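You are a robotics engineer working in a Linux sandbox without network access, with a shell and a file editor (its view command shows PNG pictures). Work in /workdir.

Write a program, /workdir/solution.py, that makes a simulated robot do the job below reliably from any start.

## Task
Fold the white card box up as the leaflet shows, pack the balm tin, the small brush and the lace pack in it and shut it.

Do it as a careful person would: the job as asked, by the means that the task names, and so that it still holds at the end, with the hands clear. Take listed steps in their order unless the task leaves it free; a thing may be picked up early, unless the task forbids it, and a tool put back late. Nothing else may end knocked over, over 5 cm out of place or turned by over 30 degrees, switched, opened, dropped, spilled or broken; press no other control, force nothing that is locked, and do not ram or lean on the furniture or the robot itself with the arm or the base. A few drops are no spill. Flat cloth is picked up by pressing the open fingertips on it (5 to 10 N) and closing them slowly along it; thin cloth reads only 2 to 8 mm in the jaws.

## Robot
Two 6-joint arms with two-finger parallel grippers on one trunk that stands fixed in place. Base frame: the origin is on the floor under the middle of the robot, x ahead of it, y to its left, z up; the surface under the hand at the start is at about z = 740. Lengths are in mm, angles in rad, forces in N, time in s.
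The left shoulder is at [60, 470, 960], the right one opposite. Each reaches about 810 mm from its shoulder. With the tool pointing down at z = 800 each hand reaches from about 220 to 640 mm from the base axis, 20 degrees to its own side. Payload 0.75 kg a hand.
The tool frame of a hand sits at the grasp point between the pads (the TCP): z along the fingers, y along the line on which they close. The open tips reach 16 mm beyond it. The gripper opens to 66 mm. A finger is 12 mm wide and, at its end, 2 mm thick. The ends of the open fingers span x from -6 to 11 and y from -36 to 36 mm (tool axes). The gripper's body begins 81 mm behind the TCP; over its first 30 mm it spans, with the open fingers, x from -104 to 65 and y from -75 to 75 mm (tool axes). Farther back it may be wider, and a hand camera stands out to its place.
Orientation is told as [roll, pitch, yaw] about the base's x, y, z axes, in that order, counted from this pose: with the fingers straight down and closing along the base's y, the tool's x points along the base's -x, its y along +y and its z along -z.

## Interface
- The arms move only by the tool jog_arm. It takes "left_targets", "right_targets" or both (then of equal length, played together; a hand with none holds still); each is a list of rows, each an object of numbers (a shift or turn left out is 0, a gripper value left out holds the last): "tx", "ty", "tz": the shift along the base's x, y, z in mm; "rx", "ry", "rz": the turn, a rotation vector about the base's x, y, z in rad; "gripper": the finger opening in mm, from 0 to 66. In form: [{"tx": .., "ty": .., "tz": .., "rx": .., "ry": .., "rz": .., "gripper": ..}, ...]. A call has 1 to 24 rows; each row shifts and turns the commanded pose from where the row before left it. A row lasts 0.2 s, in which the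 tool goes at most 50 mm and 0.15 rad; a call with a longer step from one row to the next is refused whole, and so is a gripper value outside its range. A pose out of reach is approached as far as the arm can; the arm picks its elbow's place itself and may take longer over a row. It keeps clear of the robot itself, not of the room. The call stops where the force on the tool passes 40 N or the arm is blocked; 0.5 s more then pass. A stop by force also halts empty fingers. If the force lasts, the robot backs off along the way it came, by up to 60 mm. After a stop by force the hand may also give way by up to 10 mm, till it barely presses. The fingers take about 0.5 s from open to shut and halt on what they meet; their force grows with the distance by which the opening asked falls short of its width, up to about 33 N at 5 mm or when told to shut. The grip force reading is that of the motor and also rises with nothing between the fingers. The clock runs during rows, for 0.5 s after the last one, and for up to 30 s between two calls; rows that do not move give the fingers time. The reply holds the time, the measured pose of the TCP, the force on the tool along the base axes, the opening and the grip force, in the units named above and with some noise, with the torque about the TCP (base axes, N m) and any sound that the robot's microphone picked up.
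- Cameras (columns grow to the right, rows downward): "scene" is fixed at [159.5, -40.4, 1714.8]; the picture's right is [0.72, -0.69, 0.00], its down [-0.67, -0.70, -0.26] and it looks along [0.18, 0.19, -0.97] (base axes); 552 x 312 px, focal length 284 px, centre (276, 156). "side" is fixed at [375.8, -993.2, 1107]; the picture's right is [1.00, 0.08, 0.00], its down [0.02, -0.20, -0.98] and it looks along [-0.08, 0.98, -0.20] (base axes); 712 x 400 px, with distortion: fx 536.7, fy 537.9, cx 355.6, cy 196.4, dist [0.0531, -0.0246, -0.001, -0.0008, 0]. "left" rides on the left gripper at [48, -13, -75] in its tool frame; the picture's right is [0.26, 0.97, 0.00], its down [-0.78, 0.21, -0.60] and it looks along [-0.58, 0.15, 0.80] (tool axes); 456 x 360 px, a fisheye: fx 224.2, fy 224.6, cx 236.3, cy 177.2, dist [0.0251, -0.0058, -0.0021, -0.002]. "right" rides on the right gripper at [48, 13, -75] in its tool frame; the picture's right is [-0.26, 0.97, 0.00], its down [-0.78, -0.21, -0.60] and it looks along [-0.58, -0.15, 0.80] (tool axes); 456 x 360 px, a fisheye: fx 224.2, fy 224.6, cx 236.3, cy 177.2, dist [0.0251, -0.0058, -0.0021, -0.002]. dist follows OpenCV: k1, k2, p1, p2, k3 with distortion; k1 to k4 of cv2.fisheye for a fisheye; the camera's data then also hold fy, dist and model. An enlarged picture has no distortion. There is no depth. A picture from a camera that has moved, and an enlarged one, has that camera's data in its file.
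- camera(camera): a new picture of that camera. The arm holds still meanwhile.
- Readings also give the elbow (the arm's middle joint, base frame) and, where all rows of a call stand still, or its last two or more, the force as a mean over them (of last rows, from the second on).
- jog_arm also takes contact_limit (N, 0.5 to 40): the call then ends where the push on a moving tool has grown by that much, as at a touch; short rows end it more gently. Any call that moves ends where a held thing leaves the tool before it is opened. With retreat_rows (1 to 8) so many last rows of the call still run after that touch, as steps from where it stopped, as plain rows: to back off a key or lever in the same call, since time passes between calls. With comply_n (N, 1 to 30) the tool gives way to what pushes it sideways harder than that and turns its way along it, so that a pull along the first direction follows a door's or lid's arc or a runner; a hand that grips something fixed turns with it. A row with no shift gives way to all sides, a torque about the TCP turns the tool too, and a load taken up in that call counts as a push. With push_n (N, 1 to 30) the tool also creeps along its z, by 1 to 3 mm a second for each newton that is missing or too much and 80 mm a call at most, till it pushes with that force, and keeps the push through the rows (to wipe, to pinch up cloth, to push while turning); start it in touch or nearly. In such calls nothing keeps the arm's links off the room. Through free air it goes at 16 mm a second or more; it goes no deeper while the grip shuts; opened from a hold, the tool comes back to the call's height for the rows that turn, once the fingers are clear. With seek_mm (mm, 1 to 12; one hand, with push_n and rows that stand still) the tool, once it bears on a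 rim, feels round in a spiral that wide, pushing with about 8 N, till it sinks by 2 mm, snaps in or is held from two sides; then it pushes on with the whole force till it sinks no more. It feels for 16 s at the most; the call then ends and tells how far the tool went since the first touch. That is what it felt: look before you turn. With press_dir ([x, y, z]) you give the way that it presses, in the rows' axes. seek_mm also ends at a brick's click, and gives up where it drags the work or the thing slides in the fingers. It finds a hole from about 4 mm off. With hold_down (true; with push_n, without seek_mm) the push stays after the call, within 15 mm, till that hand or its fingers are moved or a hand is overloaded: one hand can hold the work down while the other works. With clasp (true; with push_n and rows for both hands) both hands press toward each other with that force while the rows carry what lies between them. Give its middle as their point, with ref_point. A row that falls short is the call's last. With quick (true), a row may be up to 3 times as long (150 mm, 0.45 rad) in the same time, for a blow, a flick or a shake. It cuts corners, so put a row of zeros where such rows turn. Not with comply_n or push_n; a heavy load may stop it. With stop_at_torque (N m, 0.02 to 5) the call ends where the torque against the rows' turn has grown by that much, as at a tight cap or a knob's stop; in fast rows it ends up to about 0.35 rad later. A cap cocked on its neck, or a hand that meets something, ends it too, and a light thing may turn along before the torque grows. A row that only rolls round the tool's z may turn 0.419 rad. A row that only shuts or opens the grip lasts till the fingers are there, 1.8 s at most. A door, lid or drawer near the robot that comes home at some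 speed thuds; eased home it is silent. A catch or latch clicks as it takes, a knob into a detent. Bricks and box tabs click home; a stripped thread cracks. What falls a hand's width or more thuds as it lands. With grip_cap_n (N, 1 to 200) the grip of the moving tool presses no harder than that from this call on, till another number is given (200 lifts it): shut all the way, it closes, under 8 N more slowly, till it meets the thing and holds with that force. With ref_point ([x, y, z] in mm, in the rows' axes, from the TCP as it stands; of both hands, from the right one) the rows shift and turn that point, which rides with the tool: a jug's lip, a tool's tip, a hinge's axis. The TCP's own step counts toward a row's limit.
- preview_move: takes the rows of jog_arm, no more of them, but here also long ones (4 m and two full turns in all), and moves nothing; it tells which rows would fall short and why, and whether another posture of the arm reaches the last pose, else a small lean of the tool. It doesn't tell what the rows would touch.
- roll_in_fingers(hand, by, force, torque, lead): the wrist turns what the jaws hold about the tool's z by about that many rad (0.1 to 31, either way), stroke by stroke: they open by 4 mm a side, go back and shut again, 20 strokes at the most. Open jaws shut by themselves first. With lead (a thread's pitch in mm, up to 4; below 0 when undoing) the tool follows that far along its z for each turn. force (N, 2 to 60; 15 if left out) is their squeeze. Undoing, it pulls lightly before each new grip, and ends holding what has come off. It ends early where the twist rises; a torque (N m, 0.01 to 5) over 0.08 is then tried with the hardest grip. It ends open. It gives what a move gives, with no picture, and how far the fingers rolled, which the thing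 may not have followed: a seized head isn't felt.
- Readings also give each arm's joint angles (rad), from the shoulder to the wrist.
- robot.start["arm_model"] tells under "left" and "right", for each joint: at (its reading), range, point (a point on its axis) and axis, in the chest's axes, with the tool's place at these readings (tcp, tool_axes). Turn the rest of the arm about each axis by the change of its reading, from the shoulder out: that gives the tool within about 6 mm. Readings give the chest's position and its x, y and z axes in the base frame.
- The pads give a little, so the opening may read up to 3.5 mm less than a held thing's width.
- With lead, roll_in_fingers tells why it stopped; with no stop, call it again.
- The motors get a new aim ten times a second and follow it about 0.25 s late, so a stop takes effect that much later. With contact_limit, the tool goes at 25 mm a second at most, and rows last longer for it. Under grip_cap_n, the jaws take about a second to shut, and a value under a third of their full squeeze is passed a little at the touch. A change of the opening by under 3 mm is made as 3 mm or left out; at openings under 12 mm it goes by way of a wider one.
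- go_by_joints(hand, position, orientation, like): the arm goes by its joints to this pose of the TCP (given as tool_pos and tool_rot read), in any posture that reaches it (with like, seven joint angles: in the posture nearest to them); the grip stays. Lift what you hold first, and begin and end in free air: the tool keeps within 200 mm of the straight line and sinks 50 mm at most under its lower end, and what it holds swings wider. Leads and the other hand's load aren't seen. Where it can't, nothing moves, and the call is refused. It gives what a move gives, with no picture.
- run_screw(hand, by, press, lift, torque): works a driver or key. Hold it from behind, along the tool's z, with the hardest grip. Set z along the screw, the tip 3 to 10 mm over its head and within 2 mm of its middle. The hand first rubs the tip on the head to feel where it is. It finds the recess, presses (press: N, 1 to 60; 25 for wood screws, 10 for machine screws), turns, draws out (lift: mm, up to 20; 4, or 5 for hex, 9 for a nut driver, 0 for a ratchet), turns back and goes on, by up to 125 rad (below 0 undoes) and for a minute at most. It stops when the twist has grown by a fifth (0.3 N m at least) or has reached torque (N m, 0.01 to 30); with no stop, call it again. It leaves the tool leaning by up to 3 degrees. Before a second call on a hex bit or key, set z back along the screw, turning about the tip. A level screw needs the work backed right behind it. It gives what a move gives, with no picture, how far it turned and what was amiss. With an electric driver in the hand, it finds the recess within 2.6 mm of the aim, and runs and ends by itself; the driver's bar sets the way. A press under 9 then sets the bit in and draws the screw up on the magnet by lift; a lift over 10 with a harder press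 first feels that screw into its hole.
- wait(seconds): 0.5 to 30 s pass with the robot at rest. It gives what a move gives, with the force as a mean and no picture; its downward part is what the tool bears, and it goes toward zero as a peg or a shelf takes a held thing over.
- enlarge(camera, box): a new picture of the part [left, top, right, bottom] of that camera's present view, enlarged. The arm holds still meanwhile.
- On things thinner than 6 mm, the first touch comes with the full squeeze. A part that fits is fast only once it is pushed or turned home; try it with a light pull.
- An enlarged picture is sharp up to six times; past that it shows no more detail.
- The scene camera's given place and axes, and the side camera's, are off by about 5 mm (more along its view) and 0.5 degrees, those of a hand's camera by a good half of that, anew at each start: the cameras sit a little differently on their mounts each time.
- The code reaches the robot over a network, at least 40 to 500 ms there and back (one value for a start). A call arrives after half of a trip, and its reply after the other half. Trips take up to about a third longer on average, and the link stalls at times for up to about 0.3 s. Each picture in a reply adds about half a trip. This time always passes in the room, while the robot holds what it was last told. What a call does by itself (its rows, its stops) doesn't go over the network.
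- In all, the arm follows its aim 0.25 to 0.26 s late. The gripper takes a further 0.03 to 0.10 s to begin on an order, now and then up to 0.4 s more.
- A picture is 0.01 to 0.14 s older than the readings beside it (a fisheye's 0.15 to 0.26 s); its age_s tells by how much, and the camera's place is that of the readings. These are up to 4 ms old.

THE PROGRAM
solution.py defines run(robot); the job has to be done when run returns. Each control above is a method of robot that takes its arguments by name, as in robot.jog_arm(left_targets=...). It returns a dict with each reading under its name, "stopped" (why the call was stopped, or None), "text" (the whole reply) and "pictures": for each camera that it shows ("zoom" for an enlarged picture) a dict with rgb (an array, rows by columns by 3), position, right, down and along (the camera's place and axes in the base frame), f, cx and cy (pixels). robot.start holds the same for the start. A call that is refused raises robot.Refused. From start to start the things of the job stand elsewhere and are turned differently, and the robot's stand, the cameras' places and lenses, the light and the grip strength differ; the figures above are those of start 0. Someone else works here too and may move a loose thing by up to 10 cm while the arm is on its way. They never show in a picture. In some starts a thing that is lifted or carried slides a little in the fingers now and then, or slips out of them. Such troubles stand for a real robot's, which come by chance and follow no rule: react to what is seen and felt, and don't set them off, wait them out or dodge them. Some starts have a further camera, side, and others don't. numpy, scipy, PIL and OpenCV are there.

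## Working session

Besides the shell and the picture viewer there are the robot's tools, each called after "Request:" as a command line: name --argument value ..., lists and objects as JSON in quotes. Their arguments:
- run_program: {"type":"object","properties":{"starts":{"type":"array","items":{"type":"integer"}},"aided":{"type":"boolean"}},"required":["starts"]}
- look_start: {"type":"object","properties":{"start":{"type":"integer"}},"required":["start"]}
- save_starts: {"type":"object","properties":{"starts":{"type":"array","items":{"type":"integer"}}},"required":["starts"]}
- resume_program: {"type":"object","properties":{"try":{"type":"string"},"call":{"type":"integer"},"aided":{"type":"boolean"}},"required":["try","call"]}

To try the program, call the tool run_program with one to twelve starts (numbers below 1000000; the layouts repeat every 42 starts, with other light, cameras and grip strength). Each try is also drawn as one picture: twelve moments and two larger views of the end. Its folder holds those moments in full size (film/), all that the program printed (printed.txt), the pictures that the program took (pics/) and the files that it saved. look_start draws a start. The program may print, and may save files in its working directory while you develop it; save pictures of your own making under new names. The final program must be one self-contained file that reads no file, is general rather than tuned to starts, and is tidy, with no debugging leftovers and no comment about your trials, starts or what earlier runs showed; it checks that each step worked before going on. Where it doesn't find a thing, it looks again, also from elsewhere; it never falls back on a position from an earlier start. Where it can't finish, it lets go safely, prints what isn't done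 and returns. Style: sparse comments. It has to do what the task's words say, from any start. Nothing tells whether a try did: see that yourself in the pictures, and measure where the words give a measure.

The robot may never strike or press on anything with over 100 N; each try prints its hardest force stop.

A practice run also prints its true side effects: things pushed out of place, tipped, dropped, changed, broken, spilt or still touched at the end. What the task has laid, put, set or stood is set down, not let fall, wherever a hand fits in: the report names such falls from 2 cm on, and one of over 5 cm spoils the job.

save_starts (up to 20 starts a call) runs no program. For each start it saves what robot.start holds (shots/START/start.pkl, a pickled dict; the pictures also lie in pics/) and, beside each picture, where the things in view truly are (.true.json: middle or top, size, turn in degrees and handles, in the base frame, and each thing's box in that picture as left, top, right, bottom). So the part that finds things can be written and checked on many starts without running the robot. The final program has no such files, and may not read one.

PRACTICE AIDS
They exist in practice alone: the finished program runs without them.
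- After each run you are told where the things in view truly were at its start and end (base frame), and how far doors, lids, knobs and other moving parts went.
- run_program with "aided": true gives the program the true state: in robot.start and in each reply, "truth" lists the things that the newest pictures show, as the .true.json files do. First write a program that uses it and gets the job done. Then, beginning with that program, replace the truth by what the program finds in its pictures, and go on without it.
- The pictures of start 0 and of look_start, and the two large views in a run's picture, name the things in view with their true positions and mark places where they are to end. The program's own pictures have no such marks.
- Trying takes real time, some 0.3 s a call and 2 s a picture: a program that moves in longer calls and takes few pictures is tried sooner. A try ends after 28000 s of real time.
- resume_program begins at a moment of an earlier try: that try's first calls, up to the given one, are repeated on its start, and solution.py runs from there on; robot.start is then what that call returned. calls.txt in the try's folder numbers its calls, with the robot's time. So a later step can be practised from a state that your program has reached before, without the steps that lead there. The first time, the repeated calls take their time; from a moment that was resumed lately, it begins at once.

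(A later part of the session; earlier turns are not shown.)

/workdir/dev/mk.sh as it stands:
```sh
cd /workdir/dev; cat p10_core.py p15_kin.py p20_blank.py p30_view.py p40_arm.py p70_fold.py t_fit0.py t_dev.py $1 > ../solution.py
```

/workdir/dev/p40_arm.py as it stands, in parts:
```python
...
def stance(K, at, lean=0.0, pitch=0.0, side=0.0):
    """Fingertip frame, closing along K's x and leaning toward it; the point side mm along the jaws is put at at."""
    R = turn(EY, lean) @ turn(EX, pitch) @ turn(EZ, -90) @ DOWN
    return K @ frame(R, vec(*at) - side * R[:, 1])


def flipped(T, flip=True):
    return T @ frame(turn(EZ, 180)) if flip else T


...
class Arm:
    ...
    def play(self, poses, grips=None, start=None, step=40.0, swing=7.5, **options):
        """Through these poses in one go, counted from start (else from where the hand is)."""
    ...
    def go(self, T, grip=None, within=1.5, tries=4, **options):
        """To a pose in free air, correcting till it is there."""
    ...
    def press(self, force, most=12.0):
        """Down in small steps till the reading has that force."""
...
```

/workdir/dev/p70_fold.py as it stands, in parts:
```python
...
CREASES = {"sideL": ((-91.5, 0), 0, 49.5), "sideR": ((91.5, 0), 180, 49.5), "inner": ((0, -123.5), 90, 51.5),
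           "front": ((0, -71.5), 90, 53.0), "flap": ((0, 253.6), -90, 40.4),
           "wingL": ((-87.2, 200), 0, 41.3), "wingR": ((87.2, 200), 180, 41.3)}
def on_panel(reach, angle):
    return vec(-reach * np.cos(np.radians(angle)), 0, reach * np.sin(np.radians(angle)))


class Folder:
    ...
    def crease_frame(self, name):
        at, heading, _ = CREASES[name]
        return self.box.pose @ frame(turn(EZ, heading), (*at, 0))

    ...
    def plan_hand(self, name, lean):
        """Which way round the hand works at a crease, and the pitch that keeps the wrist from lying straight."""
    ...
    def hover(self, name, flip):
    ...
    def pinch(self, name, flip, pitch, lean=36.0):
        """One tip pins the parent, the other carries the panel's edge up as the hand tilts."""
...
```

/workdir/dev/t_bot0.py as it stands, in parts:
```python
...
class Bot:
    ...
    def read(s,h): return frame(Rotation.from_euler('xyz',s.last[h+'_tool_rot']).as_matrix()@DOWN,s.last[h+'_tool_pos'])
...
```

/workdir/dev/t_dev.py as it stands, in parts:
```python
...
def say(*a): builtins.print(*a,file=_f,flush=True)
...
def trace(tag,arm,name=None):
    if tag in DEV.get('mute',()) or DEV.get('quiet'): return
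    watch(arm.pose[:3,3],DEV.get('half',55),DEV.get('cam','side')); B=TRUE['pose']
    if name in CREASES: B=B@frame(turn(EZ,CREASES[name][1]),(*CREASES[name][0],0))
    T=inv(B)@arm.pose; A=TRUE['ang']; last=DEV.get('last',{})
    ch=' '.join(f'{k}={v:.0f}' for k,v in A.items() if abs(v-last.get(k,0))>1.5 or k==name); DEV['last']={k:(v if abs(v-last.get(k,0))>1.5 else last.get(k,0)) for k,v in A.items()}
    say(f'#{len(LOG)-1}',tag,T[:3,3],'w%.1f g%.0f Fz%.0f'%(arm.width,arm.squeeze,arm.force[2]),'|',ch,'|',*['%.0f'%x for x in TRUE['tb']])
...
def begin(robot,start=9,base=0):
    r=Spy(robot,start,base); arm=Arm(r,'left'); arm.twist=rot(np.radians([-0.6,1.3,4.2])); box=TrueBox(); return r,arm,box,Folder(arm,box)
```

```bash
cd /workdir/dev; cat p10_core.py p20_blank.py p30_view.py p40_arm.py
```

```text
import numpy as np
import cv2
from scipy.spatial.transform import Rotation

TABLE = 740.0
DOWN = np.diag([-1.0, 1.0, -1.0])
EX, EY, EZ = np.eye(3)


def vec(*a):
    return np.array(a, float)


def unit(v):
    return v / np.linalg.norm(v)


def rot(v):
    return Rotation.from_rotvec(v).as_matrix()


def turn(axis, deg):
    return rot(np.radians(deg) * np.asarray(axis, float))


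def log_rot(R):
    return Rotation.from_matrix(R).as_rotvec()


def frame(R=np.eye(3), p=(0, 0, 0)):
    T = np.eye(4)
    T[:3, :3], T[:3, 3] = R, p
    return T


def about(R, p):
    return frame(R, p - R @ p)


def apply(T, P):
    return np.asarray(P, float) @ T[:3, :3].T + T[:3, 3]


inv = np.linalg.inv


def yaw_of(T):
    return np.degrees(np.arctan2(T[1, 0], T[0, 0]))


# The blank in its own frame: origin in the middle of the floor panel, lid toward +y, z up.
HALF = 1.5


def mirrored(half):
    return half + [(-x, y) for x, y in half[::-1]]


def blank_panels():
    """name: (parent, point on the crease, crease axis, outline)"""
    panels = {
        "floor": (None, (0, 0), (1, 0), mirrored([(91.5, -71.5), (91.5, 71.5)])),
        "front": ("floor", (0, -71.5), (-1, 0), mirrored([(93.5, -120.5), (93.5, -71.5)])),
        "top": ("front", (0, -120.5), (-1, 0), mirrored([(89.5, -127.4), (89.5, -120.5)])),
        "inner": ("top", (0, -127.4), (-1, 0), mirrored(
            [(33, -175), (35, -177.7), (66.3, -177.7), (68.3, -175), (86.5, -175), (89.5, -127.4)])),
        "back": ("floor", (0, 71.5), (1, 0), mirrored([(92, 71.5), (92, 120.6)])),
        "lid": ("back", (0, 120.6), (1, 0), mirrored([(87.2, 120.6), (87.2, 253.6)])),
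        "flap": ("lid", (0, 253.6), (1, 0), mirrored([(81.5, 253.6), (71, 294)])),
    }
    for tag, s in (("R", 1), ("L", -1)):
        def side(pts):
            return [(s * x, y) for x, y in pts[::s]]
        panels["side" + tag] = ("floor", (91.5 * s, 0), (0, -s),
                                side([(91.5, -68.2), (141, -68.2), (141, 68.2), (91.5, 68.2)]))
        panels["fear" + tag] = ("side" + tag, (0, -68.2), (-1, 0),
                                side([(95.3, -127.7), (129, -127.7), (139, -108), (139, -68.2), (95.3, -68.2)]))
        panels["bear" + tag] = ("side" + tag, (0, 68.2), (1, 0),
                                side([(95.3, 68.2), (139, 68.2), (139, 105.5), (129.5, 124), (95.3, 124)]))
        panels["wing" + tag] = ("lid", (87.2 * s, 0), (0, -s),
                                side([(87.2, 127), (96, 128.7), (103.8, 133.7), (111.4, 142), (121.3, 156.7),
                                      (128.5, 172.4), (128.5, 231.2), (87.2, 246.6)]))
    return panels


PANELS = blank_panels()
NAMES = list(PANELS)
INDEX = {n: i for i, n in enumerate(NAMES)}
SLOTS = [[(s * x, y) for x, y in [(32, -67.3), (32, -62.8), (68.8, -62.8), (68.8, -67.3)][::s]] for s in (1, -1)]


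def panel_frames(angles):
    """Flat blank coordinates to the box frame, for each panel."""
    out = {}
    for name, (parent, point, axis, _) in PANELS.items():
        out[name] = np.eye(4) if parent is None else \
            out[parent] @ about(turn((*axis, 0), angles.get(name, 0.0)), vec(*point, 0))
    return out


def carried_by(name):
    kids = [n for n in NAMES if PANELS[n][0] == name]
    return [INDEX[name]] + [i for k in kids for i in carried_by(k)]


def label_map():
    labels = np.full((1000, 600), 255, np.uint8)
    for i, outline in enumerate([PANELS[n][3] for n in NAMES]):
        cv2.fillPoly(labels, [np.round((np.array(outline) + (150, 190)) * 32).astype(np.int32)], i, shift=4)
    return labels


LABELS = label_map()


def label_at(xy):
    ij = np.round((np.nan_to_num(xy[..., :2]) + (150, 190)).clip(-1, 600) * 2).astype(int)
    return LABELS[ij[..., 1].clip(0, 999), ij[..., 0].clip(0, 599)]


def edge_samples(step=3.5):
    """Points along the panels' edges: place, outward normal, panel, and the neighbour across a crease (or 255)."""
    rows = []
    for i, outline in [(INDEX[n], PANELS[n][3]) for n in NAMES] + [(0, s) for s in SLOTS]:
        pts = np.array(outline, float)
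        for a, b in zip(pts, np.roll(pts, -1, 0)):
            length = np.linalg.norm(b - a)
            t = (b - a) / length
            count = int(round(length / step))
            for k in range(count):
                p, n = a + (k + 0.5) / count * (b - a), vec(t[1], -t[0])
                beyond = int(label_at(p + 1.1 * n))
                rows.append((*p, 0, *n, 0, i, 255 if beyond == i else beyond))
    rows = np.array(rows)
    return rows[:, :3], rows[:, 3:6], rows[:, 6].astype(int), rows[:, 7].astype(int)


EDGE_AT, EDGE_OUT, EDGE_PANEL, EDGE_NEXT = edge_samples()


def first_hit(frames, eye, points):
    """Along each ray from eye through a point: the share of that way to each panel (inf where it misses)."""
    out = np.full((len(NAMES), len(points)), np.inf)
    for i, name in enumerate(NAMES):
        back = inv(frames[name])
        e, d = apply(back, eye), (points - eye) @ back[:3, :3].T
        t = (np.sign(e[2]) * HALF - e[2]) / np.where(abs(d[:, 2]) < 1e-9, 1e-9, d[:, 2])
        hit = (t > 0) & (label_at(e + t[:, None] * d) == i)
        out[i, hit] = t[hit]
    return out


class View:
    """A picture with its camera."""

    def __init__(self, pic):
        self.rgb = np.asarray(pic["rgb"])
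        self.h, self.w = self.rgb.shape[:2]
        axes = Rotation.from_matrix(np.array([pic["right"], pic["down"], pic["along"]], float).T).as_matrix()
        self.pose = frame(axes, pic["position"])
        self.focal = vec(pic["f"], pic.get("fy", pic["f"]))
        self.centre = vec(pic["cx"], pic["cy"]) - 0.5
        self.dist = np.asarray(pic["dist"], float) if pic.get("model") == "fisheye" else None

    def pixel(self, P):
        """Camera coordinates to pixels."""
        if self.dist is None:
            return P[..., :2] / np.maximum(P[..., 2:], 1.0) * self.focal + self.centre
        r = np.maximum(np.hypot(P[..., 0], P[..., 1]), 1e-9)
        a = np.arctan2(r, P[..., 2]).clip(0, 1.4)
        bent = a * np.polyval([*self.dist[::-1], 1], a * a)
        return P[..., :2] * (bent / r)[..., None] * self.focal + self.centre

    def project(self, P):
        return self.pixel(apply(inv(self.pose), P))

    def ray(self, uv):
        """Pixels to directions in camera coordinates."""
        m = (np.asarray(uv, float) - self.centre) / self.focal
        if self.dist is None:
            return np.concatenate([m, np.ones_like(m[..., :1])], -1)
        bent = np.maximum(np.linalg.norm(m, axis=-1), 1e-9)
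        a = bent
        for _ in range(5):
            a = bent / np.polyval([*self.dist[::-1], 1], a * a)
        return np.concatenate([m * (np.sin(a) / bent)[..., None], np.cos(a)[..., None]], -1)

    def on_plane(self, uv, z):
        d = self.ray(uv) @ self.pose[:3, :3].T
        return self.pose[:3, 3] + d * ((z - self.pose[2, 3]) / d[..., 2:])

    def inside(self, uv, margin=2):
        ok = (uv >= margin).all(-1) & (uv[..., 0] < self.w - 1 - margin) & (uv[..., 1] < self.h - 1 - margin)
        if self.dist is not None:
            ok &= np.linalg.norm(uv - self.centre, axis=-1) < 236 - margin
        return ok


def sample(image, uv):
    return cv2.remap(image, uv[..., 0].astype(np.float32), uv[..., 1].astype(np.float32), cv2.INTER_LINEAR,
                     borderMode=cv2.BORDER_REPLICATE)


TIP = 16.0


def stance(K, at, lean=0.0, pitch=0.0, side=0.0):
    """Fingertip frame, closing along K's x and leaning toward it; the point side mm along the jaws is put at at."""
    R = turn(EY, lean) @ turn(EX, pitch) @ turn(EZ, -90) @ DOWN
    return K @ frame(R, vec(*at) - side * R[:, 1])


def flipped(T, flip=True):
    return T @ frame(turn(EZ, 180)) if flip else T


def between(A, B, share):
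    R = rot(share * log_rot(B[:3, :3] @ A[:3, :3].T)) @ A[:3, :3]
    return frame(R, A[:3, 3] + share * (B[:3, 3] - A[:3, 3]))


def gap(A, B):
    return np.linalg.norm(B[:3, 3] - A[:3, 3]), np.degrees(np.linalg.norm(log_rot(B[:3, :3] @ A[:3, :3].T)))


class Arm:
    """One arm. Its poses are frames midway between the fingertips, with the readings' errors taken out."""

    def __init__(self, robot, hand):
        self.robot, self.hand = robot, hand
        self.shift, self.twist, self.mount = np.zeros(3), np.eye(3), np.zeros(3)
        self.note(robot.start)

    def note(self, reply):
        def get(key):
            return np.array(reply[f"{self.hand}_{key}"], float)
        self.read = frame(Rotation.from_euler("xyz", get("tool_rot")).as_matrix() @ DOWN, get("tool_pos"))
        self.joints = get("joint angles")[[0, 1, 3, 4, 5, 6]]
        self.force, self.torque = get("ft_force"), get("wrist_torque")
        self.width, self.squeeze = float(get("width")), float(get("grasp_force"))

    @property
    def pose(self):
        return frame(p=self.shift) @ self.read @ frame(p=TIP * EZ) @ frame(self.twist)

    def raw(self, T):
        return frame(p=-self.shift) @ T @ frame(self.twist.T) @ frame(p=-TIP * EZ)

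    def solve(self, T, near=None):
        return joints_for(self.hand, self.raw(T), near)

    def send(self, rows, **options):
        for i in range(0, len(rows), 24):
            reply = self.robot.jog_arm(**{self.hand + "_targets": rows[i:i + 24]}, **options)
            self.note(reply)
            if reply["stopped"]:
                return False
        return True

    def play(self, poses, grips=None, start=None, step=40.0, swing=7.5, **options):
        """Through these poses in one go, counted from start (else from where the hand is)."""
        A, rows = self.pose if start is None else start, []
        for i, B in enumerate(poses):
            far, angle = gap(A, B)
            count = int(max(far / step, angle / swing)) + 1
            stops = [self.raw(between(A, B, k / count)) for k in range(count + 1)]
            for P, Q in zip(stops, stops[1:]):
                move = [*(Q[:3, 3] - P[:3, 3]), *log_rot(Q[:3, :3] @ P[:3, :3].T)]
                rows.append(dict(zip(("tx", "ty", "tz", "rx", "ry", "rz"), map(float, move))))
                if grips is not None and grips[i] is not None:
                    rows[-1]["gripper"] = float(np.clip(grips[i], 0, 66))
            A = B
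        return self.send(rows, **options)

    def go(self, T, grip=None, within=1.5, tries=4, **options):
        """To a pose in free air, correcting till it is there."""
        for _ in range(tries):
            if not self.play([T], [grip], **options):
                return False
            far, angle = gap(self.pose, T)
            if far < within and angle < within / 2:
                break
        return gap(self.pose, T)[0] < max(8, within)

    def nudge(self, by, grip=None, **options):
        return self.play([frame(p=by) @ self.pose], [grip], **options)

    def grip(self, width, cap=200):
        return self.send([{"gripper": float(width)}], grip_cap_n=cap)

    def strain(self, poses):
        """How awkward a run of poses is for the joints; inf if it can't be done."""
        q, worst, way = None, 0.0, 0.0
        for T in poses:
            last, q = q, self.solve(T, q)
            if q is None:
                return np.inf
            room = min((q - JOINT_LOW).min(), (JOINT_HIGH - q).min())
            if room < 0.03 or q[2] > 2.95:
                return np.inf
            worst = max(worst, 0.35 - room, 0.4 - q[4])
            way += 0 if last is None else abs(q - last).max()
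        return 10 * worst + 0.3 * way

    def travel(self, T, grip=None, height=TABLE + 130):
        """Up, across by the joints' way, and down to T."""
        A = self.pose
        height = max(height, T[2, 3])
        poses = [frame(p=max(0, height - A[2, 3]) * EZ) @ A]
        top = frame(p=(height - T[2, 3]) * EZ) @ T
        start, end = self.solve(poses[0], self.joints), self.solve(top)
        if start is not None and end is not None:
            count = int(abs(end - start).max() / 0.35) + 1
            for k in range(1, count):
                R = chain(self.hand, start + (end - start) * k / count)[0][:3, :3] @ self.twist
                poses.append(frame(R, between(poses[0], top, k / count)[:3, 3]))
        return self.play(poses + [top], [None] + [grip] * len(poses)) and self.go(T, grip, 4)

    def press(self, force, most=12.0):
        """Down in small steps till the reading has that force."""
        while self.force[2] < force and most > 0:
            step = float(np.clip((force - self.force[2]) / 5, 0.7, 1.6))
            most -= step
            if not self.send([{"tz": -step}]):
                return False
        return self.force[2] >= force
```

```bash
cd /workdir/dev; cat p15_kin.py p70_fold.py t_dev.py e18.py
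```

```text
SHOULDER = {"left": vec(60, 470, 960), "right": vec(60, -470, 960)}
HANDED = {"left": -1.0, "right": 1.0}
JOINT_LOW = vec(-3.05, -1.81, 0.035, -3.05, -1.83, -3.05)
JOINT_HIGH = vec(3.05, 1.22, 3.10, 3.05, 2.19, 3.05)
UPPER_ARM, FOREARM, WRIST = vec(60, 0, 300), 300.0, 199.7
FLANGE = np.array([[0, 0, 1.0], [0, 1, 0], [-1, 0, 0]])


def chain(hand, q):
    """The tool's frame, with each joint's axis and a point on it."""
    s = HANDED[hand]
    R, p, axes, points = np.eye(3), SHOULDER[hand], [], []
    for axis, angle, link in ((s * EZ, q[0], 0 * EX), (EY, q[1], UPPER_ARM), (EY, q[2] - np.pi / 2, FOREARM * EX),
                              (s * EX, q[3], 0 * EX), (EY, q[4], WRIST * EX), (s * EX, q[5], 0 * EX)):
        axes.append(R @ axis)
        points.append(p)
        R = R @ rot(axis * angle)
        p = p + R @ link
    return frame(R @ FLANGE, p), np.array(axes), np.array(points)


def jacobian(hand, q):
    T, axes, points = chain(hand, q)
    return np.vstack([np.cross(axes, T[:3, 3] - points).T, axes.T])


def joints_for(hand, T, near=None):
    """Elbow-up joint angles for a tool frame (None if out of reach), continuous with near if given."""
    s, upper = HANDED[hand], np.linalg.norm(UPPER_ARM)
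    w = T[:3, 3] - WRIST * T[:3, 2] - SHOULDER[hand]
    d = np.linalg.norm(w)
    if not 60 < d < upper + FOREARM:
        return None
    lean = np.arctan2(np.hypot(w[0], w[1]), w[2]) - np.arccos((upper ** 2 + d * d - FOREARM ** 2) / (2 * upper * d))
    bend = np.pi - np.arccos((upper ** 2 + FOREARM ** 2 - d * d) / (2 * upper * FOREARM))
    kink = np.arctan2(UPPER_ARM[0], UPPER_ARM[2])
    q = vec(s * np.arctan2(w[1], w[0]), lean - kink, bend + kink, 0, 0, 0)
    M = (rot(s * q[0] * EZ) @ rot((q[1] + q[2] - np.pi / 2) * EY)).T @ T[:3, :3] @ FLANGE.T
    q[3:] = s * np.arctan2(M[1, 0], -M[2, 0]), np.arccos(np.clip(M[0, 0], -1, 1)), s * np.arctan2(M[0, 1], M[0, 2])
    if near is not None:
        q[3::2] += 2 * np.pi * np.round((near[3::2] - q[3::2]) / (2 * np.pi))
    return q


# name: where along the crease the fingers work, heading toward the parent, width of the panel
CREASES = {"sideL": ((-91.5, 0), 0, 49.5), "sideR": ((91.5, 0), 180, 49.5), "inner": ((0, -123.5), 90, 51.5),
           "front": ((0, -71.5), 90, 53.0), "flap": ((0, 253.6), -90, 40.4),
           "wingL": ((-87.2, 200), 0, 41.3), "wingR": ((87.2, 200), 180, 41.3)}


def on_panel(reach, angle):
    return vec(-reach * np.cos(np.radians(angle)), 0, reach * np.sin(np.radians(angle)))


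class Folder:
    def __init__(self, arm, box):
        self.arm, self.box = arm, box

    def crease_frame(self, name):
        at, heading, _ = CREASES[name]
        return self.box.pose @ frame(turn(EZ, heading), (*at, 0))

    def angle(self, name):
        return self.box.angles[name] + (self.box.angles["top"] if name == "inner" else 0)

    def plan_hand(self, name, lean):
        """Which way round the hand works at a crease, and the pitch that keeps the wrist from lying straight."""
        K, best = self.crease_frame(name), (np.inf, False, 0)
        for flip in (False, True):
            view = (inv(self.box.pose) @ flipped(stance(K, (0, 0, 0)), flip))
            away = view[:2, 0] @ unit(vec(0, 60) - view[:2, 3])
            for pitch in (0, -0.5, 0.5):
                poses = [flipped(stance(K, (0, 0, 10), a, a * pitch), flip) for a in np.linspace(0, lean, 5)]
                best = min(best, (self.arm.strain(poses) + 0.5 * away + abs(pitch), flip, pitch))
        return best[1:]

    def hover(self, name, flip):
        for _ in range(2):
            T = flipped(stance(self.crease_frame(name), (-18, 0, 85)), flip)
            far, angle = gap(self.arm.pose, T)
            if far > 90 or angle > 60:
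                self.arm.travel(T, 66)
            else:
                self.arm.go(T, 66, 5, 2)
            self.box.look(self.arm, name)
            if gap(self.arm.pose, flipped(stance(self.crease_frame(name), (-18, 0, 85)), flip))[0] < 25:
                break

    def pinch(self, name, flip, pitch, lean=36.0):
        """One tip pins the parent, the other carries the panel's edge up as the hand tilts."""
        arm, K, width = self.arm, self.crease_frame(name), CREASES[name][2]
        inside, first = min(17.0, 60.5 + on_panel(width, self.angle(name))[0]), -3.6

        def hand(z, a, opening):
            return flipped(stance(K, (inside, 0, z), a, max(a, 0) * pitch, opening / 2), flip)
        arm.play([hand(45, first, 66)])
        arm.go(hand(7, first, 66), within=1.2)
        arm.press(15)
        trace("pressed", arm, name)
        arm.grip(0, 10)
        trace("pinched", arm, name)
        for a, b in zip(*[np.linspace(first, lean, 4)[k:] for k in (0, 1)]):
            opening, ease = arm.width, np.clip((arm.force[2] - 17) / 4, -2, 2)
            arm.play([hand(ease, b, opening)], start=hand(0, a, opening), swing=2.7)
            trace("tilted", arm, name)
            if arm.width < opening - 16:
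                break
        wider = min(66.0, arm.width + 16)
        outward = -flipped(arm.pose, flip)[:3, 1] * (wider - arm.width) / 2
        arm.nudge(outward + 8 * EZ, wider)
        arm.nudge(40 * EZ, 66)

    def fold_over(self, name, flip, pitch, limit):
        """Takes a panel that stands a little open between the jaws, rights it and sweeps it over."""
        arm, K, width, angle = self.arm, self.crease_frame(name), CREASES[name][2], self.angle(name)
        edge = on_panel(width, angle)

        def hand(at, lean=0.0, side=0.0):
            return flipped(stance(K, at, lean, max(lean, 0) * pitch, side), flip)
        arm.play([hand((edge[0] / 2, 0, edge[2] + 20), -3)])
        arm.go(hand((edge[0] / 2, 0, 3.0), -3), within=1.2)
        arm.grip(0, 8)
        trace("forked", arm, name)
        depth = edge[2] - 2
        for a in np.linspace(angle, 90, 5)[1:]:
            edge = on_panel(width, a)
            arm.play([hand((edge[0] + depth / np.tan(np.radians(a)) / 2, 0, edge[2] - depth))], step=4)
            trace("raised", arm, name)
        reach = width - max(depth, 18)
        arm.play([hand(on_panel(reach, 90 + a), a) for a in (0, 10, 20, 30)], [5] * 4, swing=5)
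        trace("leant", arm, name)
        arm.play([hand(on_panel(width - 12, 122), 30, -3)], [5], step=4)
        arm.play([hand(on_panel(width - 12, 124), 30 - k * 5, -3 - k * 3.5) for k in range(1, 7)], [6 + 7 * k for k in range(1, 7)])
        trace("opened", arm, name)
        for a in np.linspace(124, limit, 5)[1:]:
            at = on_panel(width - 12 - (a - 124) * 0.15, a) + on_panel(HALF, a - 90)
            arm.play([hand(at, -2, -24)], step=4)
            trace("swept", arm, name)
            if arm.force[2] > 13:
                break
        arm.press(14, 6)
        trace("flat", arm, name)
        arm.play([hand(on_panel(width - 12, a), 0, -24) for a in np.arange(limit - 20, 70, -20)] + [hand((-15, 0, 70), 0, -24)], step=10)


import pickle, builtins, atexit, os
np.set_printoptions(precision=1, suppress=True, linewidth=200)
LOG=[]; TRUE={'ang':{n:0.0 for n in NAMES[1:]},'things':{}}; DEV={}
_f=open('out.txt','w')
def say(*a): builtins.print(*a,file=_f,flush=True)
def save(): pickle.dump(LOG,open('log.pkl','wb'))
atexit.register(save)
SHORT={'white card box '+k:v for k,v in {'back wall':'back','lid':'lid','lid flap':'flap','front wall':'front','wall top':'top','inner wall':'inner','left side':'sideL','right side':'sideR','left front ear':'fearL','right front ear':'fearR','left back ear':'bearL','right back ear':'bearR','left lid wing':'wingL','right lid wing':'wingR'}.items()}
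class Spy:
    def __init__(s,robot,start,base=0):
        s.r=robot; s.start=robot.start; s.Refused=robot.Refused; DEV.update(spy=s,base=base); s.take('start',{},robot.start)
        DEV['pics']=pickle.load(open(f'/workdir/shots/{start}/start.pkl','rb'))['pictures'] if start is not None else robot.start['pictures']
    def take(s,name,k,rep):
        for t in rep.get('truth') or []:
            TRUE['things'][t['name']]=t
            if t['name'] in SHORT: TRUE['ang'][SHORT[t['name']]]=t['now']
            if t['name']=='white card box': TRUE['pose']=frame(turn(EZ,t['yaw']),[*t['centre'][:2],741.5]); TRUE['tb']=(*t['centre'],t['yaw'],t['tilt'])
        LOG.append((name,dict({x:y for x,y in rep.items() if x!='text'},kw=k,pictures=rep.get('pictures',{}),true=dict(pose=TRUE.get('pose'),ang=dict(TRUE['ang']),tb=TRUE.get('tb')))))
        if rep.get('stopped'): say(f'#{len(LOG)-1} STOP',rep['stopped'][:90])
        return rep
    def __getattr__(s,name): return lambda **k: s.take(name,k,getattr(s.r,name)(**k))
def watch(P,half=55,c='side'):
    v=View(DEV['pics'][c]); u=v.project(np.array(P)); a=v.w/v.h
    x=np.clip(u[0]-half*a,0,v.w-2*half*a); y=np.clip(u[1]-half,0,v.h-2*half)
    return DEV['spy'].enlarge(camera=c,box=[int(t) for t in (x,y,x+2*half*a,y+2*half)])
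def trace(tag,arm,name=None):
    if tag in DEV.get('mute',()) or DEV.get('quiet'): return
    watch(arm.pose[:3,3],DEV.get('half',55),DEV.get('cam','side')); B=TRUE['pose']
    if name in CREASES: B=B@frame(turn(EZ,CREASES[name][1]),(*CREASES[name][0],0))
    T=inv(B)@arm.pose; A=TRUE['ang']; last=DEV.get('last',{})
    ch=' '.join(f'{k}={v:.0f}' for k,v in A.items() if abs(v-last.get(k,0))>1.5 or k==name); DEV['last']={k:(v if abs(v-last.get(k,0))>1.5 else last.get(k,0)) for k,v in A.items()}
    say(f'#{len(LOG)-1}',tag,T[:3,3],'w%.1f g%.0f Fz%.0f'%(arm.width,arm.squeeze,arm.force[2]),'|',ch,'|',*['%.0f'%x for x in TRUE['tb']])
class TrueBox:
    def __init__(s): watch([450,250,760],100); s.sync()
    def sync(s): s.pose=TRUE['pose'].copy(); s.angles=dict(TRUE['ang'])
    def look(s,arm,name=None):
        watch(apply(s.pose,[0,50,20]),80); rep=DEV['spy'].camera(camera=arm.hand); arm.note(rep); s.sync()
        v=View(rep['pictures'][arm.hand]); T=arm.read
        cam,a,q=fit_view(v,s.pose,s.angles,(),pivot=T[:3,3])
        Tt=cam@inv(v.pose)@T@frame(p=TIP*EZ-DEV.get('mount',vec(0,0,2.5))); arm.twist=T[:3,:3].T@Tt[:3,:3]; arm.shift=Tt[:3,3]-apply(T,TIP*EZ)
        if name: say(f'#{len(LOG)-1} call {DEV["base"]+len(LOG)-1} look',name,' '.join(f'{k}={v:.0f}' for k,v in s.angles.items() if abs(v)>2),*['%.0f'%x for x in TRUE['tb']],'fit',q['n'],q['inl'],arm.shift)
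def begin(robot,start=9,base=0):
    r=Spy(robot,start,base); arm=Arm(r,'left'); arm.twist=rot(np.radians([-0.6,1.3,4.2])); box=TrueBox(); return r,arm,box,Folder(arm,box)
def run(robot):
    r,arm,box,F=begin(robot,9,116)
    for name,limit in (('sideR',140),):
        flip,pitch=F.plan_hand(name,36); say(flip,pitch)
        for k in range(4):
            F.hover(name,flip)
            if F.angle(name)>20: break
            F.pinch(name,flip,pitch)
        F.fold_over(name,flip,pitch,limit); F.hover(name,flip)
```

```bash
cd /workdir/dev; cat t_fit0.py show.py mont.py last.sh d_lay.py; ls ../runs; ls ../start0/pics ../pics; cat ../geo.py | head -30
```

```text
def features(view):
    f = cv2.GaussianBlur(view.rgb.astype(np.float32), (0, 0), 0.6)
    grey = f.mean(-1)
    warm = (f[..., 0] - f[..., 2]) / (grey + 6)
    level = np.percentile(grey, 85)
    dark = cv2.morphologyEx((grey < 0.42 * level).astype(np.uint8), cv2.MORPH_OPEN, np.ones((7, 7), np.uint8))
    dark = cv2.dilate(dark, np.ones((5, 5), np.uint8))
    return np.dstack([warm, np.log(grey + 10), dark.astype(np.float32)])

def visible_edges(view, cam_in_box, angles):
    F = panel_frames(angles)
    eye = cam_in_box[:3,3]
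    M = np.array([F[n] for n in NAMES])[EDGE_PANEL]
    P = np.einsum('nij,nj->ni', M[:, :3, :3], EDGE_AT) + M[:, :3, 3]
    N = np.einsum('nij,nj->ni', M[:, :3, :3], EDGE_OUT)
    up = M[:, :3, 2]
    facing = ((eye - P) * up).sum(1)
    P = P + up * (HALF * np.sign(facing))[:, None]
    hits = first_hit(F, eye, P - 1.0 * N)
    hits[EDGE_PANEL, np.arange(len(P))] = np.inf
    dist=np.linalg.norm(eye-P,axis=1)
    keep = (hits.min(0) > 1 - 1.0/dist) & (abs(facing)/dist>0.15) & (EDGE_NEXT==255)
    behind = first_hit(F, eye, P + 4.5 * N)
    behind[EDGE_PANEL, np.arange(len(P))] = np.inf
    return P[keep], N[keep], np.cross(up,N)[keep], EDGE_PANEL[keep], np.isfinite(behind.min(0))[keep], F, keep

def fit_view(view, box, angles, free=(), pivot=None, sig=(8,8,8,.06,.06,.06), sched=(24,16,10,6,4,3,3), draw=None):
    """box: box->world; returns corrected camera pose"""
    feat = features(view); angles=dict(angles); a0=dict(angles)
    cam = view.pose.copy(); pivot = cam[:3,3] if pivot is None else pivot
    x = np.zeros(6+len(free)); S=np.array(list(sig)+[25]*len(free),float)
    for L in sched:
        cam = frame(p=x[:3]) @ about(rot(x[3:6]), pivot) @ view.pose
        for k,n in enumerate(free): angles[n]=a0.get(n,0)+x[6+k]
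        P,N,T,pan,oncard,F,keep = visible_edges(view, inv(box)@cam, angles)
        C = inv(cam)@box; Pc=apply(C,P)
        uv = view.pixel(Pc)
        J = np.stack([(view.pixel(Pc+0.01*e)-uv)/0.01 for e in np.eye(3)],-1)
        t = np.einsum('nij,nj->ni',J,T@C[:3,:3].T); o=np.einsum('nij,nj->ni',J,N@C[:3,:3].T)
        n = np.stack([t[:,1],-t[:,0]],1); n/=np.linalg.norm(n,axis=1)[:,None]+1e-9; n*=np.sign((n*o).sum(1))[:,None]
        ok = view.inside(uv,4)&(Pc[:,2]>10)
        if L>6: ok&=~oncard
        ks=np.arange(-L-2,L+2.01,0.5)
        tt=np.stack([-n[:,1],n[:,0]],1)
        prof=sum(sample(feat,uv[:,None]+ks[None,:,None]*n[:,None]+d*tt[:,None]) for d in (-1.5,0,1.5))/3
        d=prof[:,6:]-prof[:,:-6]; kk=ks[3:-3]
        score=np.where(oncard[:,None],0,np.maximum(d[...,0],0))+0.7*np.maximum(-d[...,1],0)
        bad=(prof[:,6:,2]+prof[:,:-6,2])>0.1
        score=np.where(bad,0,score)
        w=score*np.exp(-0.5*(kk/(0.8*L))**2)
        j=w.argmax(1); r=np.arange(len(j))
        for _ in range(3):
            j=np.clip(j,1,len(kk)-2); j=j+(score[r,j+1]>score[r,j])*1-(score[r,j-1]>np.maximum(score[r,j],score[r,j+1]))*1
        j=np.clip(j,1,len(kk)-2); a,b,c=score[r,j-1],score[r,j],score[r,j+1]
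        off=kk[j]+0.5*np.clip(0.5*(a-c)/np.minimum(a-2*b+c,-1e-6),-1,1)
        ok&=(b>0.15)&(a>0)&(c>0)
        g=np.einsum('ni,nij->nj',n,J)@cam[:3,:3].T
        Pw=apply(box,P)
        A=[-g, -np.cross(Pw-pivot-x[:3],g)]
        for nm in free:
            Fw=box@F[nm]; ax=Fw[:3,:3]@vec(*PANELS[nm][2],0); p=apply(Fw,vec(*PANELS[nm][1],0))
            A.append((np.isin(pan,carried_by(nm))*(np.cross(ax,Pw-p)*g).sum(1)*np.pi/180)[:,None])
        A=np.hstack(A)[ok]; y=off[ok]; dx=np.zeros_like(x)
        for it in range(6):
            e=y-A@dx; s=max(0.6,L/(2+1.5*it)); W=1/(1+(e/s)**2)**2/ (s*s*4)
            H=A.T@(A*W[:,None])+np.diag(S**-2.0)
            dx=np.linalg.solve(H,A.T@(W*y)-x/S**2)
        x=x+dx
    cam = frame(p=x[:3]) @ about(rot(x[3:6]), pivot) @ view.pose
    for k,nm in enumerate(free): angles[nm]=a0.get(nm,0)+x[6+k]
    e=y-A@dx
    if draw is not None:
        im=cv2.resize(view.rgb[:,:,::-1],None,fx=2,fy=2,interpolation=cv2.INTER_CUBIC)
        for p,k in zip(uv,ok):
            if abs(p).max()<2000: cv2.circle(im,tuple(np.round((p*2+.5)).astype(int)),1,(0,0,255) if k else (255,0,0),-1)
        draw.append(im)
    return cam,angles,dict(n=len(e),inl=int((abs(e)<1).sum()),rms=float(np.sqrt(np.mean(e[abs(e)<2]**2))),cov=np.linalg.inv(H),idx=np.where(keep)[0][ok],e=e,scale=(n*o).sum(1)[ok])
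import sys,pickle,cv2,numpy as np,glob
from mont import mont
run=sorted(glob.glob('/workdir/runs/*'))[-1] if sys.argv[1]=='.' else glob.glob('/workdir/runs/'+sys.argv[1]+'*')[0]
L=pickle.load(open(run+'/log.pkl','rb')); ims=[]
for i in sys.argv[4:]:
    for p in L[int(i)][1]['pictures'].values():
        im=np.ascontiguousarray(p['rgb'][:,:,::-1]); im=np.clip(im*(200/np.percentile(im,97)),0,255).astype(np.uint8); cv2.putText(im,'#'+i,(3,22),0,0.8,(0,255,255),2); ims.append(im)
mont(ims,int(sys.argv[2]),scale=float(sys.argv[3]))
import sys,cv2,numpy as np,glob
def mont(ims,cols,out='/tmp/m.png',scale=1.0):
    h=max(i.shape[0] for i in ims); w=max(i.shape[1] for i in ims)
    P=[np.pad(i,((0,h-i.shape[0]),(0,w-i.shape[1]),(0,0))) for i in ims]
    while len(P)%cols: P.append(np.zeros_like(P[0]))
    M=np.vstack([np.hstack(P[r:r+cols]) for r in range(0,len(P),cols)])
    if scale!=1: M=cv2.resize(M,None,fx=scale,fy=scale,interpolation=cv2.INTER_AREA if scale<1 else cv2.INTER_CUBIC)
    cv2.imwrite(out,M)
if __name__=='__main__':
    cols=int(sys.argv[1]); sc=float(sys.argv[2]); ims=[]
    for f in sys.argv[3:]:
        i=cv2.imread(f); cv2.putText(i,f.split('/')[-1][:-4],(3,14),0,0.5,(0,255,255),1); ims.append(i)
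    mont(ims,cols,scale=sc)
ls -d /workdir/runs/* | tail -1
exec(open('p10_core.py').read()+open('p20_blank.py').read())
import json,glob
from mont import mont
def truth(s):
    T={}
    for f in glob.glob(f'/workdir/shots/{s}/pics/*.true.json'):
        for t in json.load(open(f))['things']: T[t['name']]=t
    return T
if __name__=='__main__':
  ims=[]
  for s in range(40):
    T=truth(s); im=np.full((150,250,3),255,np.uint8); px=lambda P:np.round(np.c_[(680-P[:,1])/4,(750-P[:,0])/4]).astype(np.int32)
    t=T['white card box']; B=frame(turn(EZ,t['yaw']),t['centre'])
    for n in NAMES: cv2.polylines(im,[px(apply(B,[(*p,0) for p in PANELS[n][3]]))],True,(90,90,90),1)
    for n,c in (('balm tin',(0,150,0)),('small brush',(0,80,160)),('lace pack',(255,0,0))):
        if n in T:
            t=T[n]; a,b=np.array(t['size'][:2])/2
            cv2.fillPoly(im,[px(apply(frame(turn(EZ,t['yaw']),t['centre']),[(a,b,0),(-a,b,0),(-a,-b,0),(a,-b,0)]))],c)
    for n,t in T.items():
        if 'leaflet' in n: 
            cv2.circle(im,tuple(px(np.array([t['centre']]))[0]),4,(0,0,255),-1)
    cv2.ellipse(im,tuple(px(np.array([[60,-470]]))[0]),(186,186),0,0,360,(200,0,200),1)
    cv2.ellipse(im,tuple(px(np.array([[60,470]]))[0]),(150,150),0,0,360,(0,200,200),1)
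    cv2.line(im,(0,142),(250,142),(0,0,0),1); cv2.rectangle(im,(0,0),(249,149),(200,200,200)); cv2.putText(im,str(s),(2,12),0,.45,(0,0,0),1); ims.append(im)
  mont(ims,6); print([n for n in T])
003_start3
004_start9
005_start9
006_start9
007_start24
008_start24
009_start9
010_start9
011_start9
012_start9
013_start9
014_start9
015_start9
016_start9
017_start9
018_start9
019_start9
020_start9
021_start9
022_start9
../pics:

../start0/pics:
000_left.json
000_left.png
000_right.json
000_right.png
000_scene.json
000_scene.png
000_side.json
000_side.png
import json,glob,pickle,numpy as np,collections
D=collections.defaultdict(list)
for i in range(40):
    T={}
    for f in glob.glob(f'shots/{i}/pics/*.true.json'):
        for t in json.load(open(f))['things']: T[t['name']]=t
    b=T['white card box']; a=np.radians(b['yaw']); c=np.array(b['centre'])
    R=np.array([[np.cos(a),np.sin(a),0],[-np.sin(a),np.cos(a),0],[0,0,1]])
    for n,t in T.items():
        if n.startswith('white card box '):
            for k in ['centre','pivot','top']:
                if k in t: D[n,k].append(R@(np.array(t[k])-c))
            if 'handles' in t: D[n,'handle'].append(R@(np.array(t['handles'][0])-c))
            if 'axis' in t: D[n,'axis'].append(R@np.array(t['axis'])); D[n,'so'].append(t['shut_open']); D[n,'now'].append([t['now']])
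for k in sorted(D): print(k,len(D[k]),np.round(np.mean(D[k],0),1),np.round(np.std(D[k],0),1))
N=set()
for i in range(40):
    for f in glob.glob(f'shots/{i}/pics/*.true.json'):
        for t in json.load(open(f))['things']:
            if t['name'] not in N: N.add(t['name']); print(i,t['name'],t.get('centre'),t.get('size'))
```

View /workdir/start0/pics/000_scene.png

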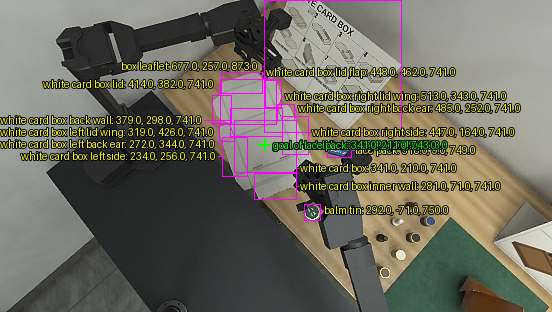

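View /workdir/start0/pics/000_side.png

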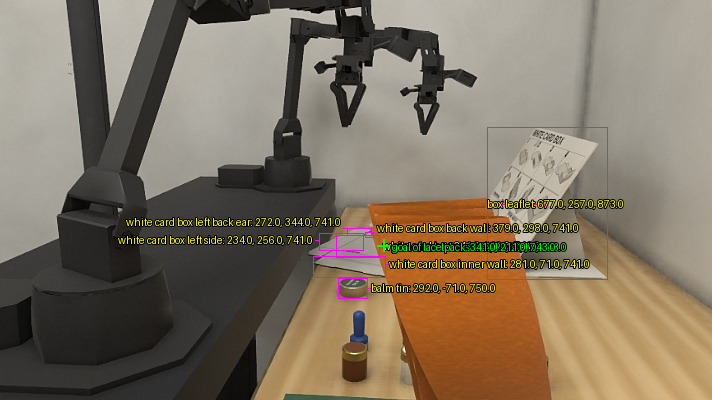

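```bash
cd /workdir/dev; sed -i "s/rep=DEV\['spy'\].camera(camera=arm.hand); arm.note(rep); s.sync()/rep=DEV['spy'].camera(camera=arm.hand); s.sync()/" t_dev.py; grep -n "camera(camera" t_dev.py; sh mk.sh e18.py
```

```text
37:        watch(apply(s.pose,[0,50,20]),80); rep=DEV['spy'].camera(camera=arm.hand); s.sync()
```

Request:
resume_program --try "015_start9" --call 116 --aided true

```text
start 9: the program ran to its end; ended at 274 s after 130 calls; force stops 0; side effects: none; picture: runs/023_start9/film.png
truly, at the start (base frame, mm): white card box middle [471.0, 230.0, 741.0], turned 15.0 degrees; balm tin middle [405.0, -40.0, 750.0], turned 173.0 degrees; white card box inside top [471.0, 232.0, 743.0], turned 15.0 degrees; small brush middle [304.0, 63.0, 750.0], turned -100.0 degrees; lace pack middle [547.0, -58.0, 749.0], turned -156.0 degrees; white card box back wall middle [447.0, 323.0, 741.0], turned to -0.0 degrees (shut 90.0, open 0.0); white card box left back ear middle [335.0, 293.0, 741.0], turned to 0.0 degrees (shut 90.0, open 0.0); white card box left side middle [359.0, 200.0, 741.0], turned to 0.0 degrees (shut 90.0, open 0.0); white card box lid middle [423.0, 411.0, 741.0], turned to -0.0 degrees (shut 90.0, open 0.0); white card box left lid wing middle [321.0, 387.0, 741.0], turned to 0.0 degrees (shut 90.0, open 0.0); white card box right back ear middle [559.0, 352.0, 741.0], turned to 0.0 degrees (shut 90.0, open 0.0); white card box front wall middle [496.0, 137.0, 741.0], turned to -0.0 degrees (shut 90.0, open 0.0); white card box left front ear middle [384.0, 106.0, 741.0], turned to -0.0 degrees (shut 90.0, open 0.0); white card box right side middle [584.0, 260.0, 741.0], turned to 0.0 degrees (shut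 90.0, open 0.0); white card box right lid wing middle [525.0, 441.0, 741.0], turned to 0.0 degrees (shut 90.0, open 0.0); white card box wall top middle [503.0, 110.0, 741.0], turned to -0.0 degrees (shut 90.0, open 0.0)
truly, at the end (base frame, mm): white card box middle [396.0, 286.0, 742.0], turned -7.0 degrees; balm tin middle [405.0, -40.0, 750.0], turned 173.0 degrees; white card box inside top [396.0, 287.0, 743.0], turned -7.0 degrees; small brush middle [304.0, 63.0, 750.0], turned -100.0 degrees; lace pack middle [547.0, -58.0, 749.0], turned -156.0 degrees; white card box right side middle [505.0, 272.0, 758.0], turned to 40.7 degrees (shut 90.0, open 0.0); white card box right front ear middle [493.0, 175.0, 758.0], turned to 0.2 degrees (shut 90.0, open 0.0); white card box right back ear middle [517.0, 366.0, 758.0], turned to 0.7 degrees (shut 90.0, open 0.0); white card box front wall middle [384.0, 190.0, 742.0], turned to 0.4 degrees (shut 90.0, open 0.0); white card box back wall middle [408.0, 381.0, 741.0], turned to -0.0 degrees (shut 90.0, open 0.0); white card box wall top middle [380.0, 163.0, 742.0], turned to 0.0 degrees (shut 90.0, open 0.0); white card box inner wall middle [377.0, 135.0, 742.0], turned to 0.0 degrees (shut 90.0, open 0.0); white card box right lid wing middle [525.0, 461.0, 742.0], turned to 0.5 degrees (shut 90.0, open 0.0); white card box left side middle [302.0, 298.0, 766.0], turned to 82.2 degrees (shut 90.0, open 0.0); white card box lid middle [420.0, 471.0, 742.0], turned to 0.0 degrees (shut 90.0, open 0.0); white card box left front ear middle [286.0, 202.0, 765.0], turned to -6.5 degrees (shut 90.0, open 0.0)
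truly, parts that move: white card box back wall turns from 90 (shut) to 0 (open) degrees: -0 at the start, -0.8 to 0.6 on the way, -0 at the end; white card box left back ear turns from 90 (shut) to 0 (open) degrees: 0 at the start, -6.8 to 0 on the way, -6.8 at the end; white card box left side turns from 90 (shut) to 0 (open) degrees: 0 at the start, 0 to 82.8 on the way, 82.2 at the end; white card box lid turns from 90 (shut) to 0 (open) degrees: -0 at the start, -0.1 to -0 on the way, 0 at the end; white card box left lid wing turns from 90 (shut) to 0 (open) degrees: 0 at the start, 0 to 0 on the way, 0 at the end; white card box right back ear turns from 90 (shut) to 0 (open) degrees: 0 at the start, 0 to 0.8 on the way, 0.7 at the end; white card box front wall turns from 90 (shut) to 0 (open) degrees: -0 at the start, -0 to 0.8 on the way, 0.4 at the end; white card box left front ear turns from 90 (shut) to 0 (open) degrees: -0 at the start, -6.5 to -0 on the way, -6.5 at the end
```

```bash
cd /workdir/dev; cat $(sh last.sh)/out.txt
```

```text
True -0.5
#6 call 122 look sideR sideL=83 fearL=-6 bearL=-7 450 268 742 7 0 fit 152 151 [ 0.5 -0.6 -0.6]
#18 pressed [-26.    1.1  -0.2] w64.9 g0 Fz13 | sideR=0 sideL=83 fearL=-6 bearL=-7 | 450 268 741 7 0
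#20 pinched [-22.    1.8   0.4] w55.7 g9 Fz13 | sideR=1 | 454 268 741 7 0
#22 tilted [-19.6   0.5   6.1] w55.0 g9 Fz15 | sideR=15 | 458 268 741 6 0
#24 tilted [-10.6  -0.6   9.3] w42.4 g0 Fz9 | sideR=5 | 465 267 741 6 0
#26 tilted [-7.7 -2.4  9.3] w0.2 g0 Fz2 | sideR=5 | 466 267 742 6 0
#32 call 148 look sideR sideR=5 sideL=83 fearL=-6 bearL=-7 457 268 742 5 0 fit 160 157 [ 0.4 -1.3 -0.6]
#46 pressed [-24.4   0.7   0.1] w65.9 g1 Fz9 | sideR=5 | 457 268 741 5 0
#48 pinched [-25.7   0.6   0.5] w47.0 g8 Fz9 | sideR=6 | 457 267 741 5 0
#50 tilted [-24.2  -0.3   5.2] w46.7 g9 Fz12 | sideR=19 | 459 268 741 4 0
#52 tilted [-21.   -1.4  10.4] w45.1 g8 Fz10 | sideR=32 | 462 269 741 3 0
#54 tilted [-16.1  -2.3  14.4] w44.6 g9 Fz9 | sideR=45 | 466 268 741 3 0
#60 call 176 look sideR sideR=18 sideL=82 fearL=-6 bearL=-7 459 271 741 2 0 fit 152 135 [ 0.3 -1.  -0.6]
#74 pressed [-19.1  -1.    0.5] w65.2 g0 Fz11 | sideR=18 | 459 271 741 2 0
#76 pinched [-22.5  -0.7   0.3] w43.1 g9 Fz8 | sideR=20 | 459 271 741 2 0
#78 tilted [-22.1  -1.8   4.7] w42.7 g8 Fz14 | sideR=34 | 460 272 741 1 0
#80 tilted [-17.2  -4.    9.4] w41.9 g9 Fz13 | sideR=51 | 465 274 741 -1 0
#82 tilted [-12.7  -6.9  13.2] w39.0 g9 Fz11 | sideR=68 | 468 276 741 -3 0
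#88 call 204 look sideR sideR=32 sideL=82 fearL=-6 bearL=-7 460 278 742 -4 0 fit 136 128 [-0.5  0.4  0.3]
#95 forked [-19.   -1.3   1.3] w36.7 g6 Fz4 | sideR=34 | 461 277 741 -4 0
#97 raised [-17.8  -0.9   4.2] w33.4 g6 Fz2 | sideR=40 | 461 278 741 -4 0
#99 raised [-17.3  -1.8  10. ] w23.6 g2 Fz-4 | sideR=52 | 456 279 741 -5 0
#101 raised [-11.9  -1.5  24.4] w13.4 g5 Fz-3 | sideR=62 | 458 278 745 -5 2
#103 raised [-8.9 -1.1 27.1] w9.0 g5 Fz-4 | sideR=70 | 452 278 745 -5 2
#104 STOP stopped in row 5 (left hand): the held thing left the tool; the commanded pose is now the 
#105 leant [ 0.2 -2.3 24.1] w5.2 g4 Fz0 | sideR=90 | 455 276 744 -4 1
#108 opened [-5.4 -2.  40.3] w48.2 g0 Fz2 | sideR=53 | 409 281 742 -6 0
#110 swept [-14.4  -1.9  32.1] w48.2 g0 Fz3 | sideR=39 | 401 284 741 -7 0
#112 swept [-14.7  -2.   30.7] w48.2 g0 Fz3 | sideR=40 | 401 284 741 -7 0
#114 swept [-14.7  -2.7  27.1] w48.2 g0 Fz3 | sideR=41 | 398 285 742 -7 0
#116 swept [-13.3  -3.   22. ] w48.2 g0 Fz1 | sideR=41 | 396 286 742 -7 0
#121 flat [-12.3  -3.5  16. ] w48.2 g0 Fz2 | sideR=41 | 396 286 742 -7 0
#126 call 242 look sideR sideR=41 sideL=82 fearL=-6 bearL=-7 396 286 742 -7 0 fit 43 43 [-1.5  5.   4. ]
#130 call 246 look sideR sideR=41 sideL=82 fearL=-6 bearL=-7 396 286 742 -7 0 fit 122 121 [-0.1  0.5 -0.2]
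```

```bash
cd /workdir/dev; python3 - <<'E'
s=open('p70_fold.py').read()
i=s.index('    def pinch(')
s=s[:i]+'''    def pinch(self, name, flip, pitch, goal, most=38.0):
        """One tip pins the parent while the hand tilts and the other finger carries the panel up and over."""
        arm, K, width, angle = self.arm, self.crease_frame(name), CREASES[name][2], self.angle(name)
        pin = min(38.0, 61.0 + on_panel(width, angle)[0], 17 + 3 * angle)
        lean = -3.6 if angle < 9 else 2.0

        def hand(z, a, opening):
            return flipped(stance(K, (pin, 0, z), a, max(a, 0) * pitch, opening / 2), flip)

        def opening_at(a, panel):
            across = np.radians(panel - a)
            reach = width if panel - a < 90 else pin * np.sin(np.radians(a)) / np.sin(across)
            return pin * np.cos(np.radians(a)) + reach * np.cos(across) + 3
        arm.play([hand(on_panel(width, angle)[2] + 30, lean, 66)])
        arm.go(hand(7, lean, 66), within=1.2)
        arm.press(15)
        trace("pressed", arm, name)
        planned, stalled = 66.0, 0
        for _ in range(20):
            opening, ease = arm.width, np.clip((arm.force[2] - 16) / 4, -2, 2)
            touching = arm.squeeze > 5
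            to = min(most, lean + 7) if touching or opening < opening_at(lean, 90 + lean) + 10 else lean
            asked = max(opening - 6, opening_at(most, goal))
            expected = opening - 2 if touching else asked
            arm.play([hand(ease, to, expected)], [asked], start=hand(0, lean, planned), swing=3.6,
                     grip_cap_n=10 if angle < 25 else 18)
            stalled = stalled + 1 if to == lean and arm.width > opening - 1.5 else 0
            lean, planned = to, expected
            trace("tilted %.0f" % lean, arm, name)
            if stalled and lean == most:
                break
        arm.play([hand(5, lean, 50)], [50], start=hand(0, lean, planned), step=6)
        trace("opened", arm, name)
        arm.play([hand(12, lean / 2, 66), hand(65, 0, 66)], [66, 66], start=hand(5, lean, 50))


'''
open('p70_fold.py','w').write(s)
E
cat > e19.py <<'E'
def run(robot):
    r,arm,box,F=begin(robot,9,116)
    for name,goal in (('sideR',140),):
        flip,pitch=F.plan_hand(name,36); say(flip,pitch)
        for k in range(5):
            F.hover(name,flip)
            if F.angle(name)>75: break
            F.pinch(name,flip,pitch,goal)
        F.hover(name,flip)
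E
sh mk.sh e19.py
```

```text
(no output)
```

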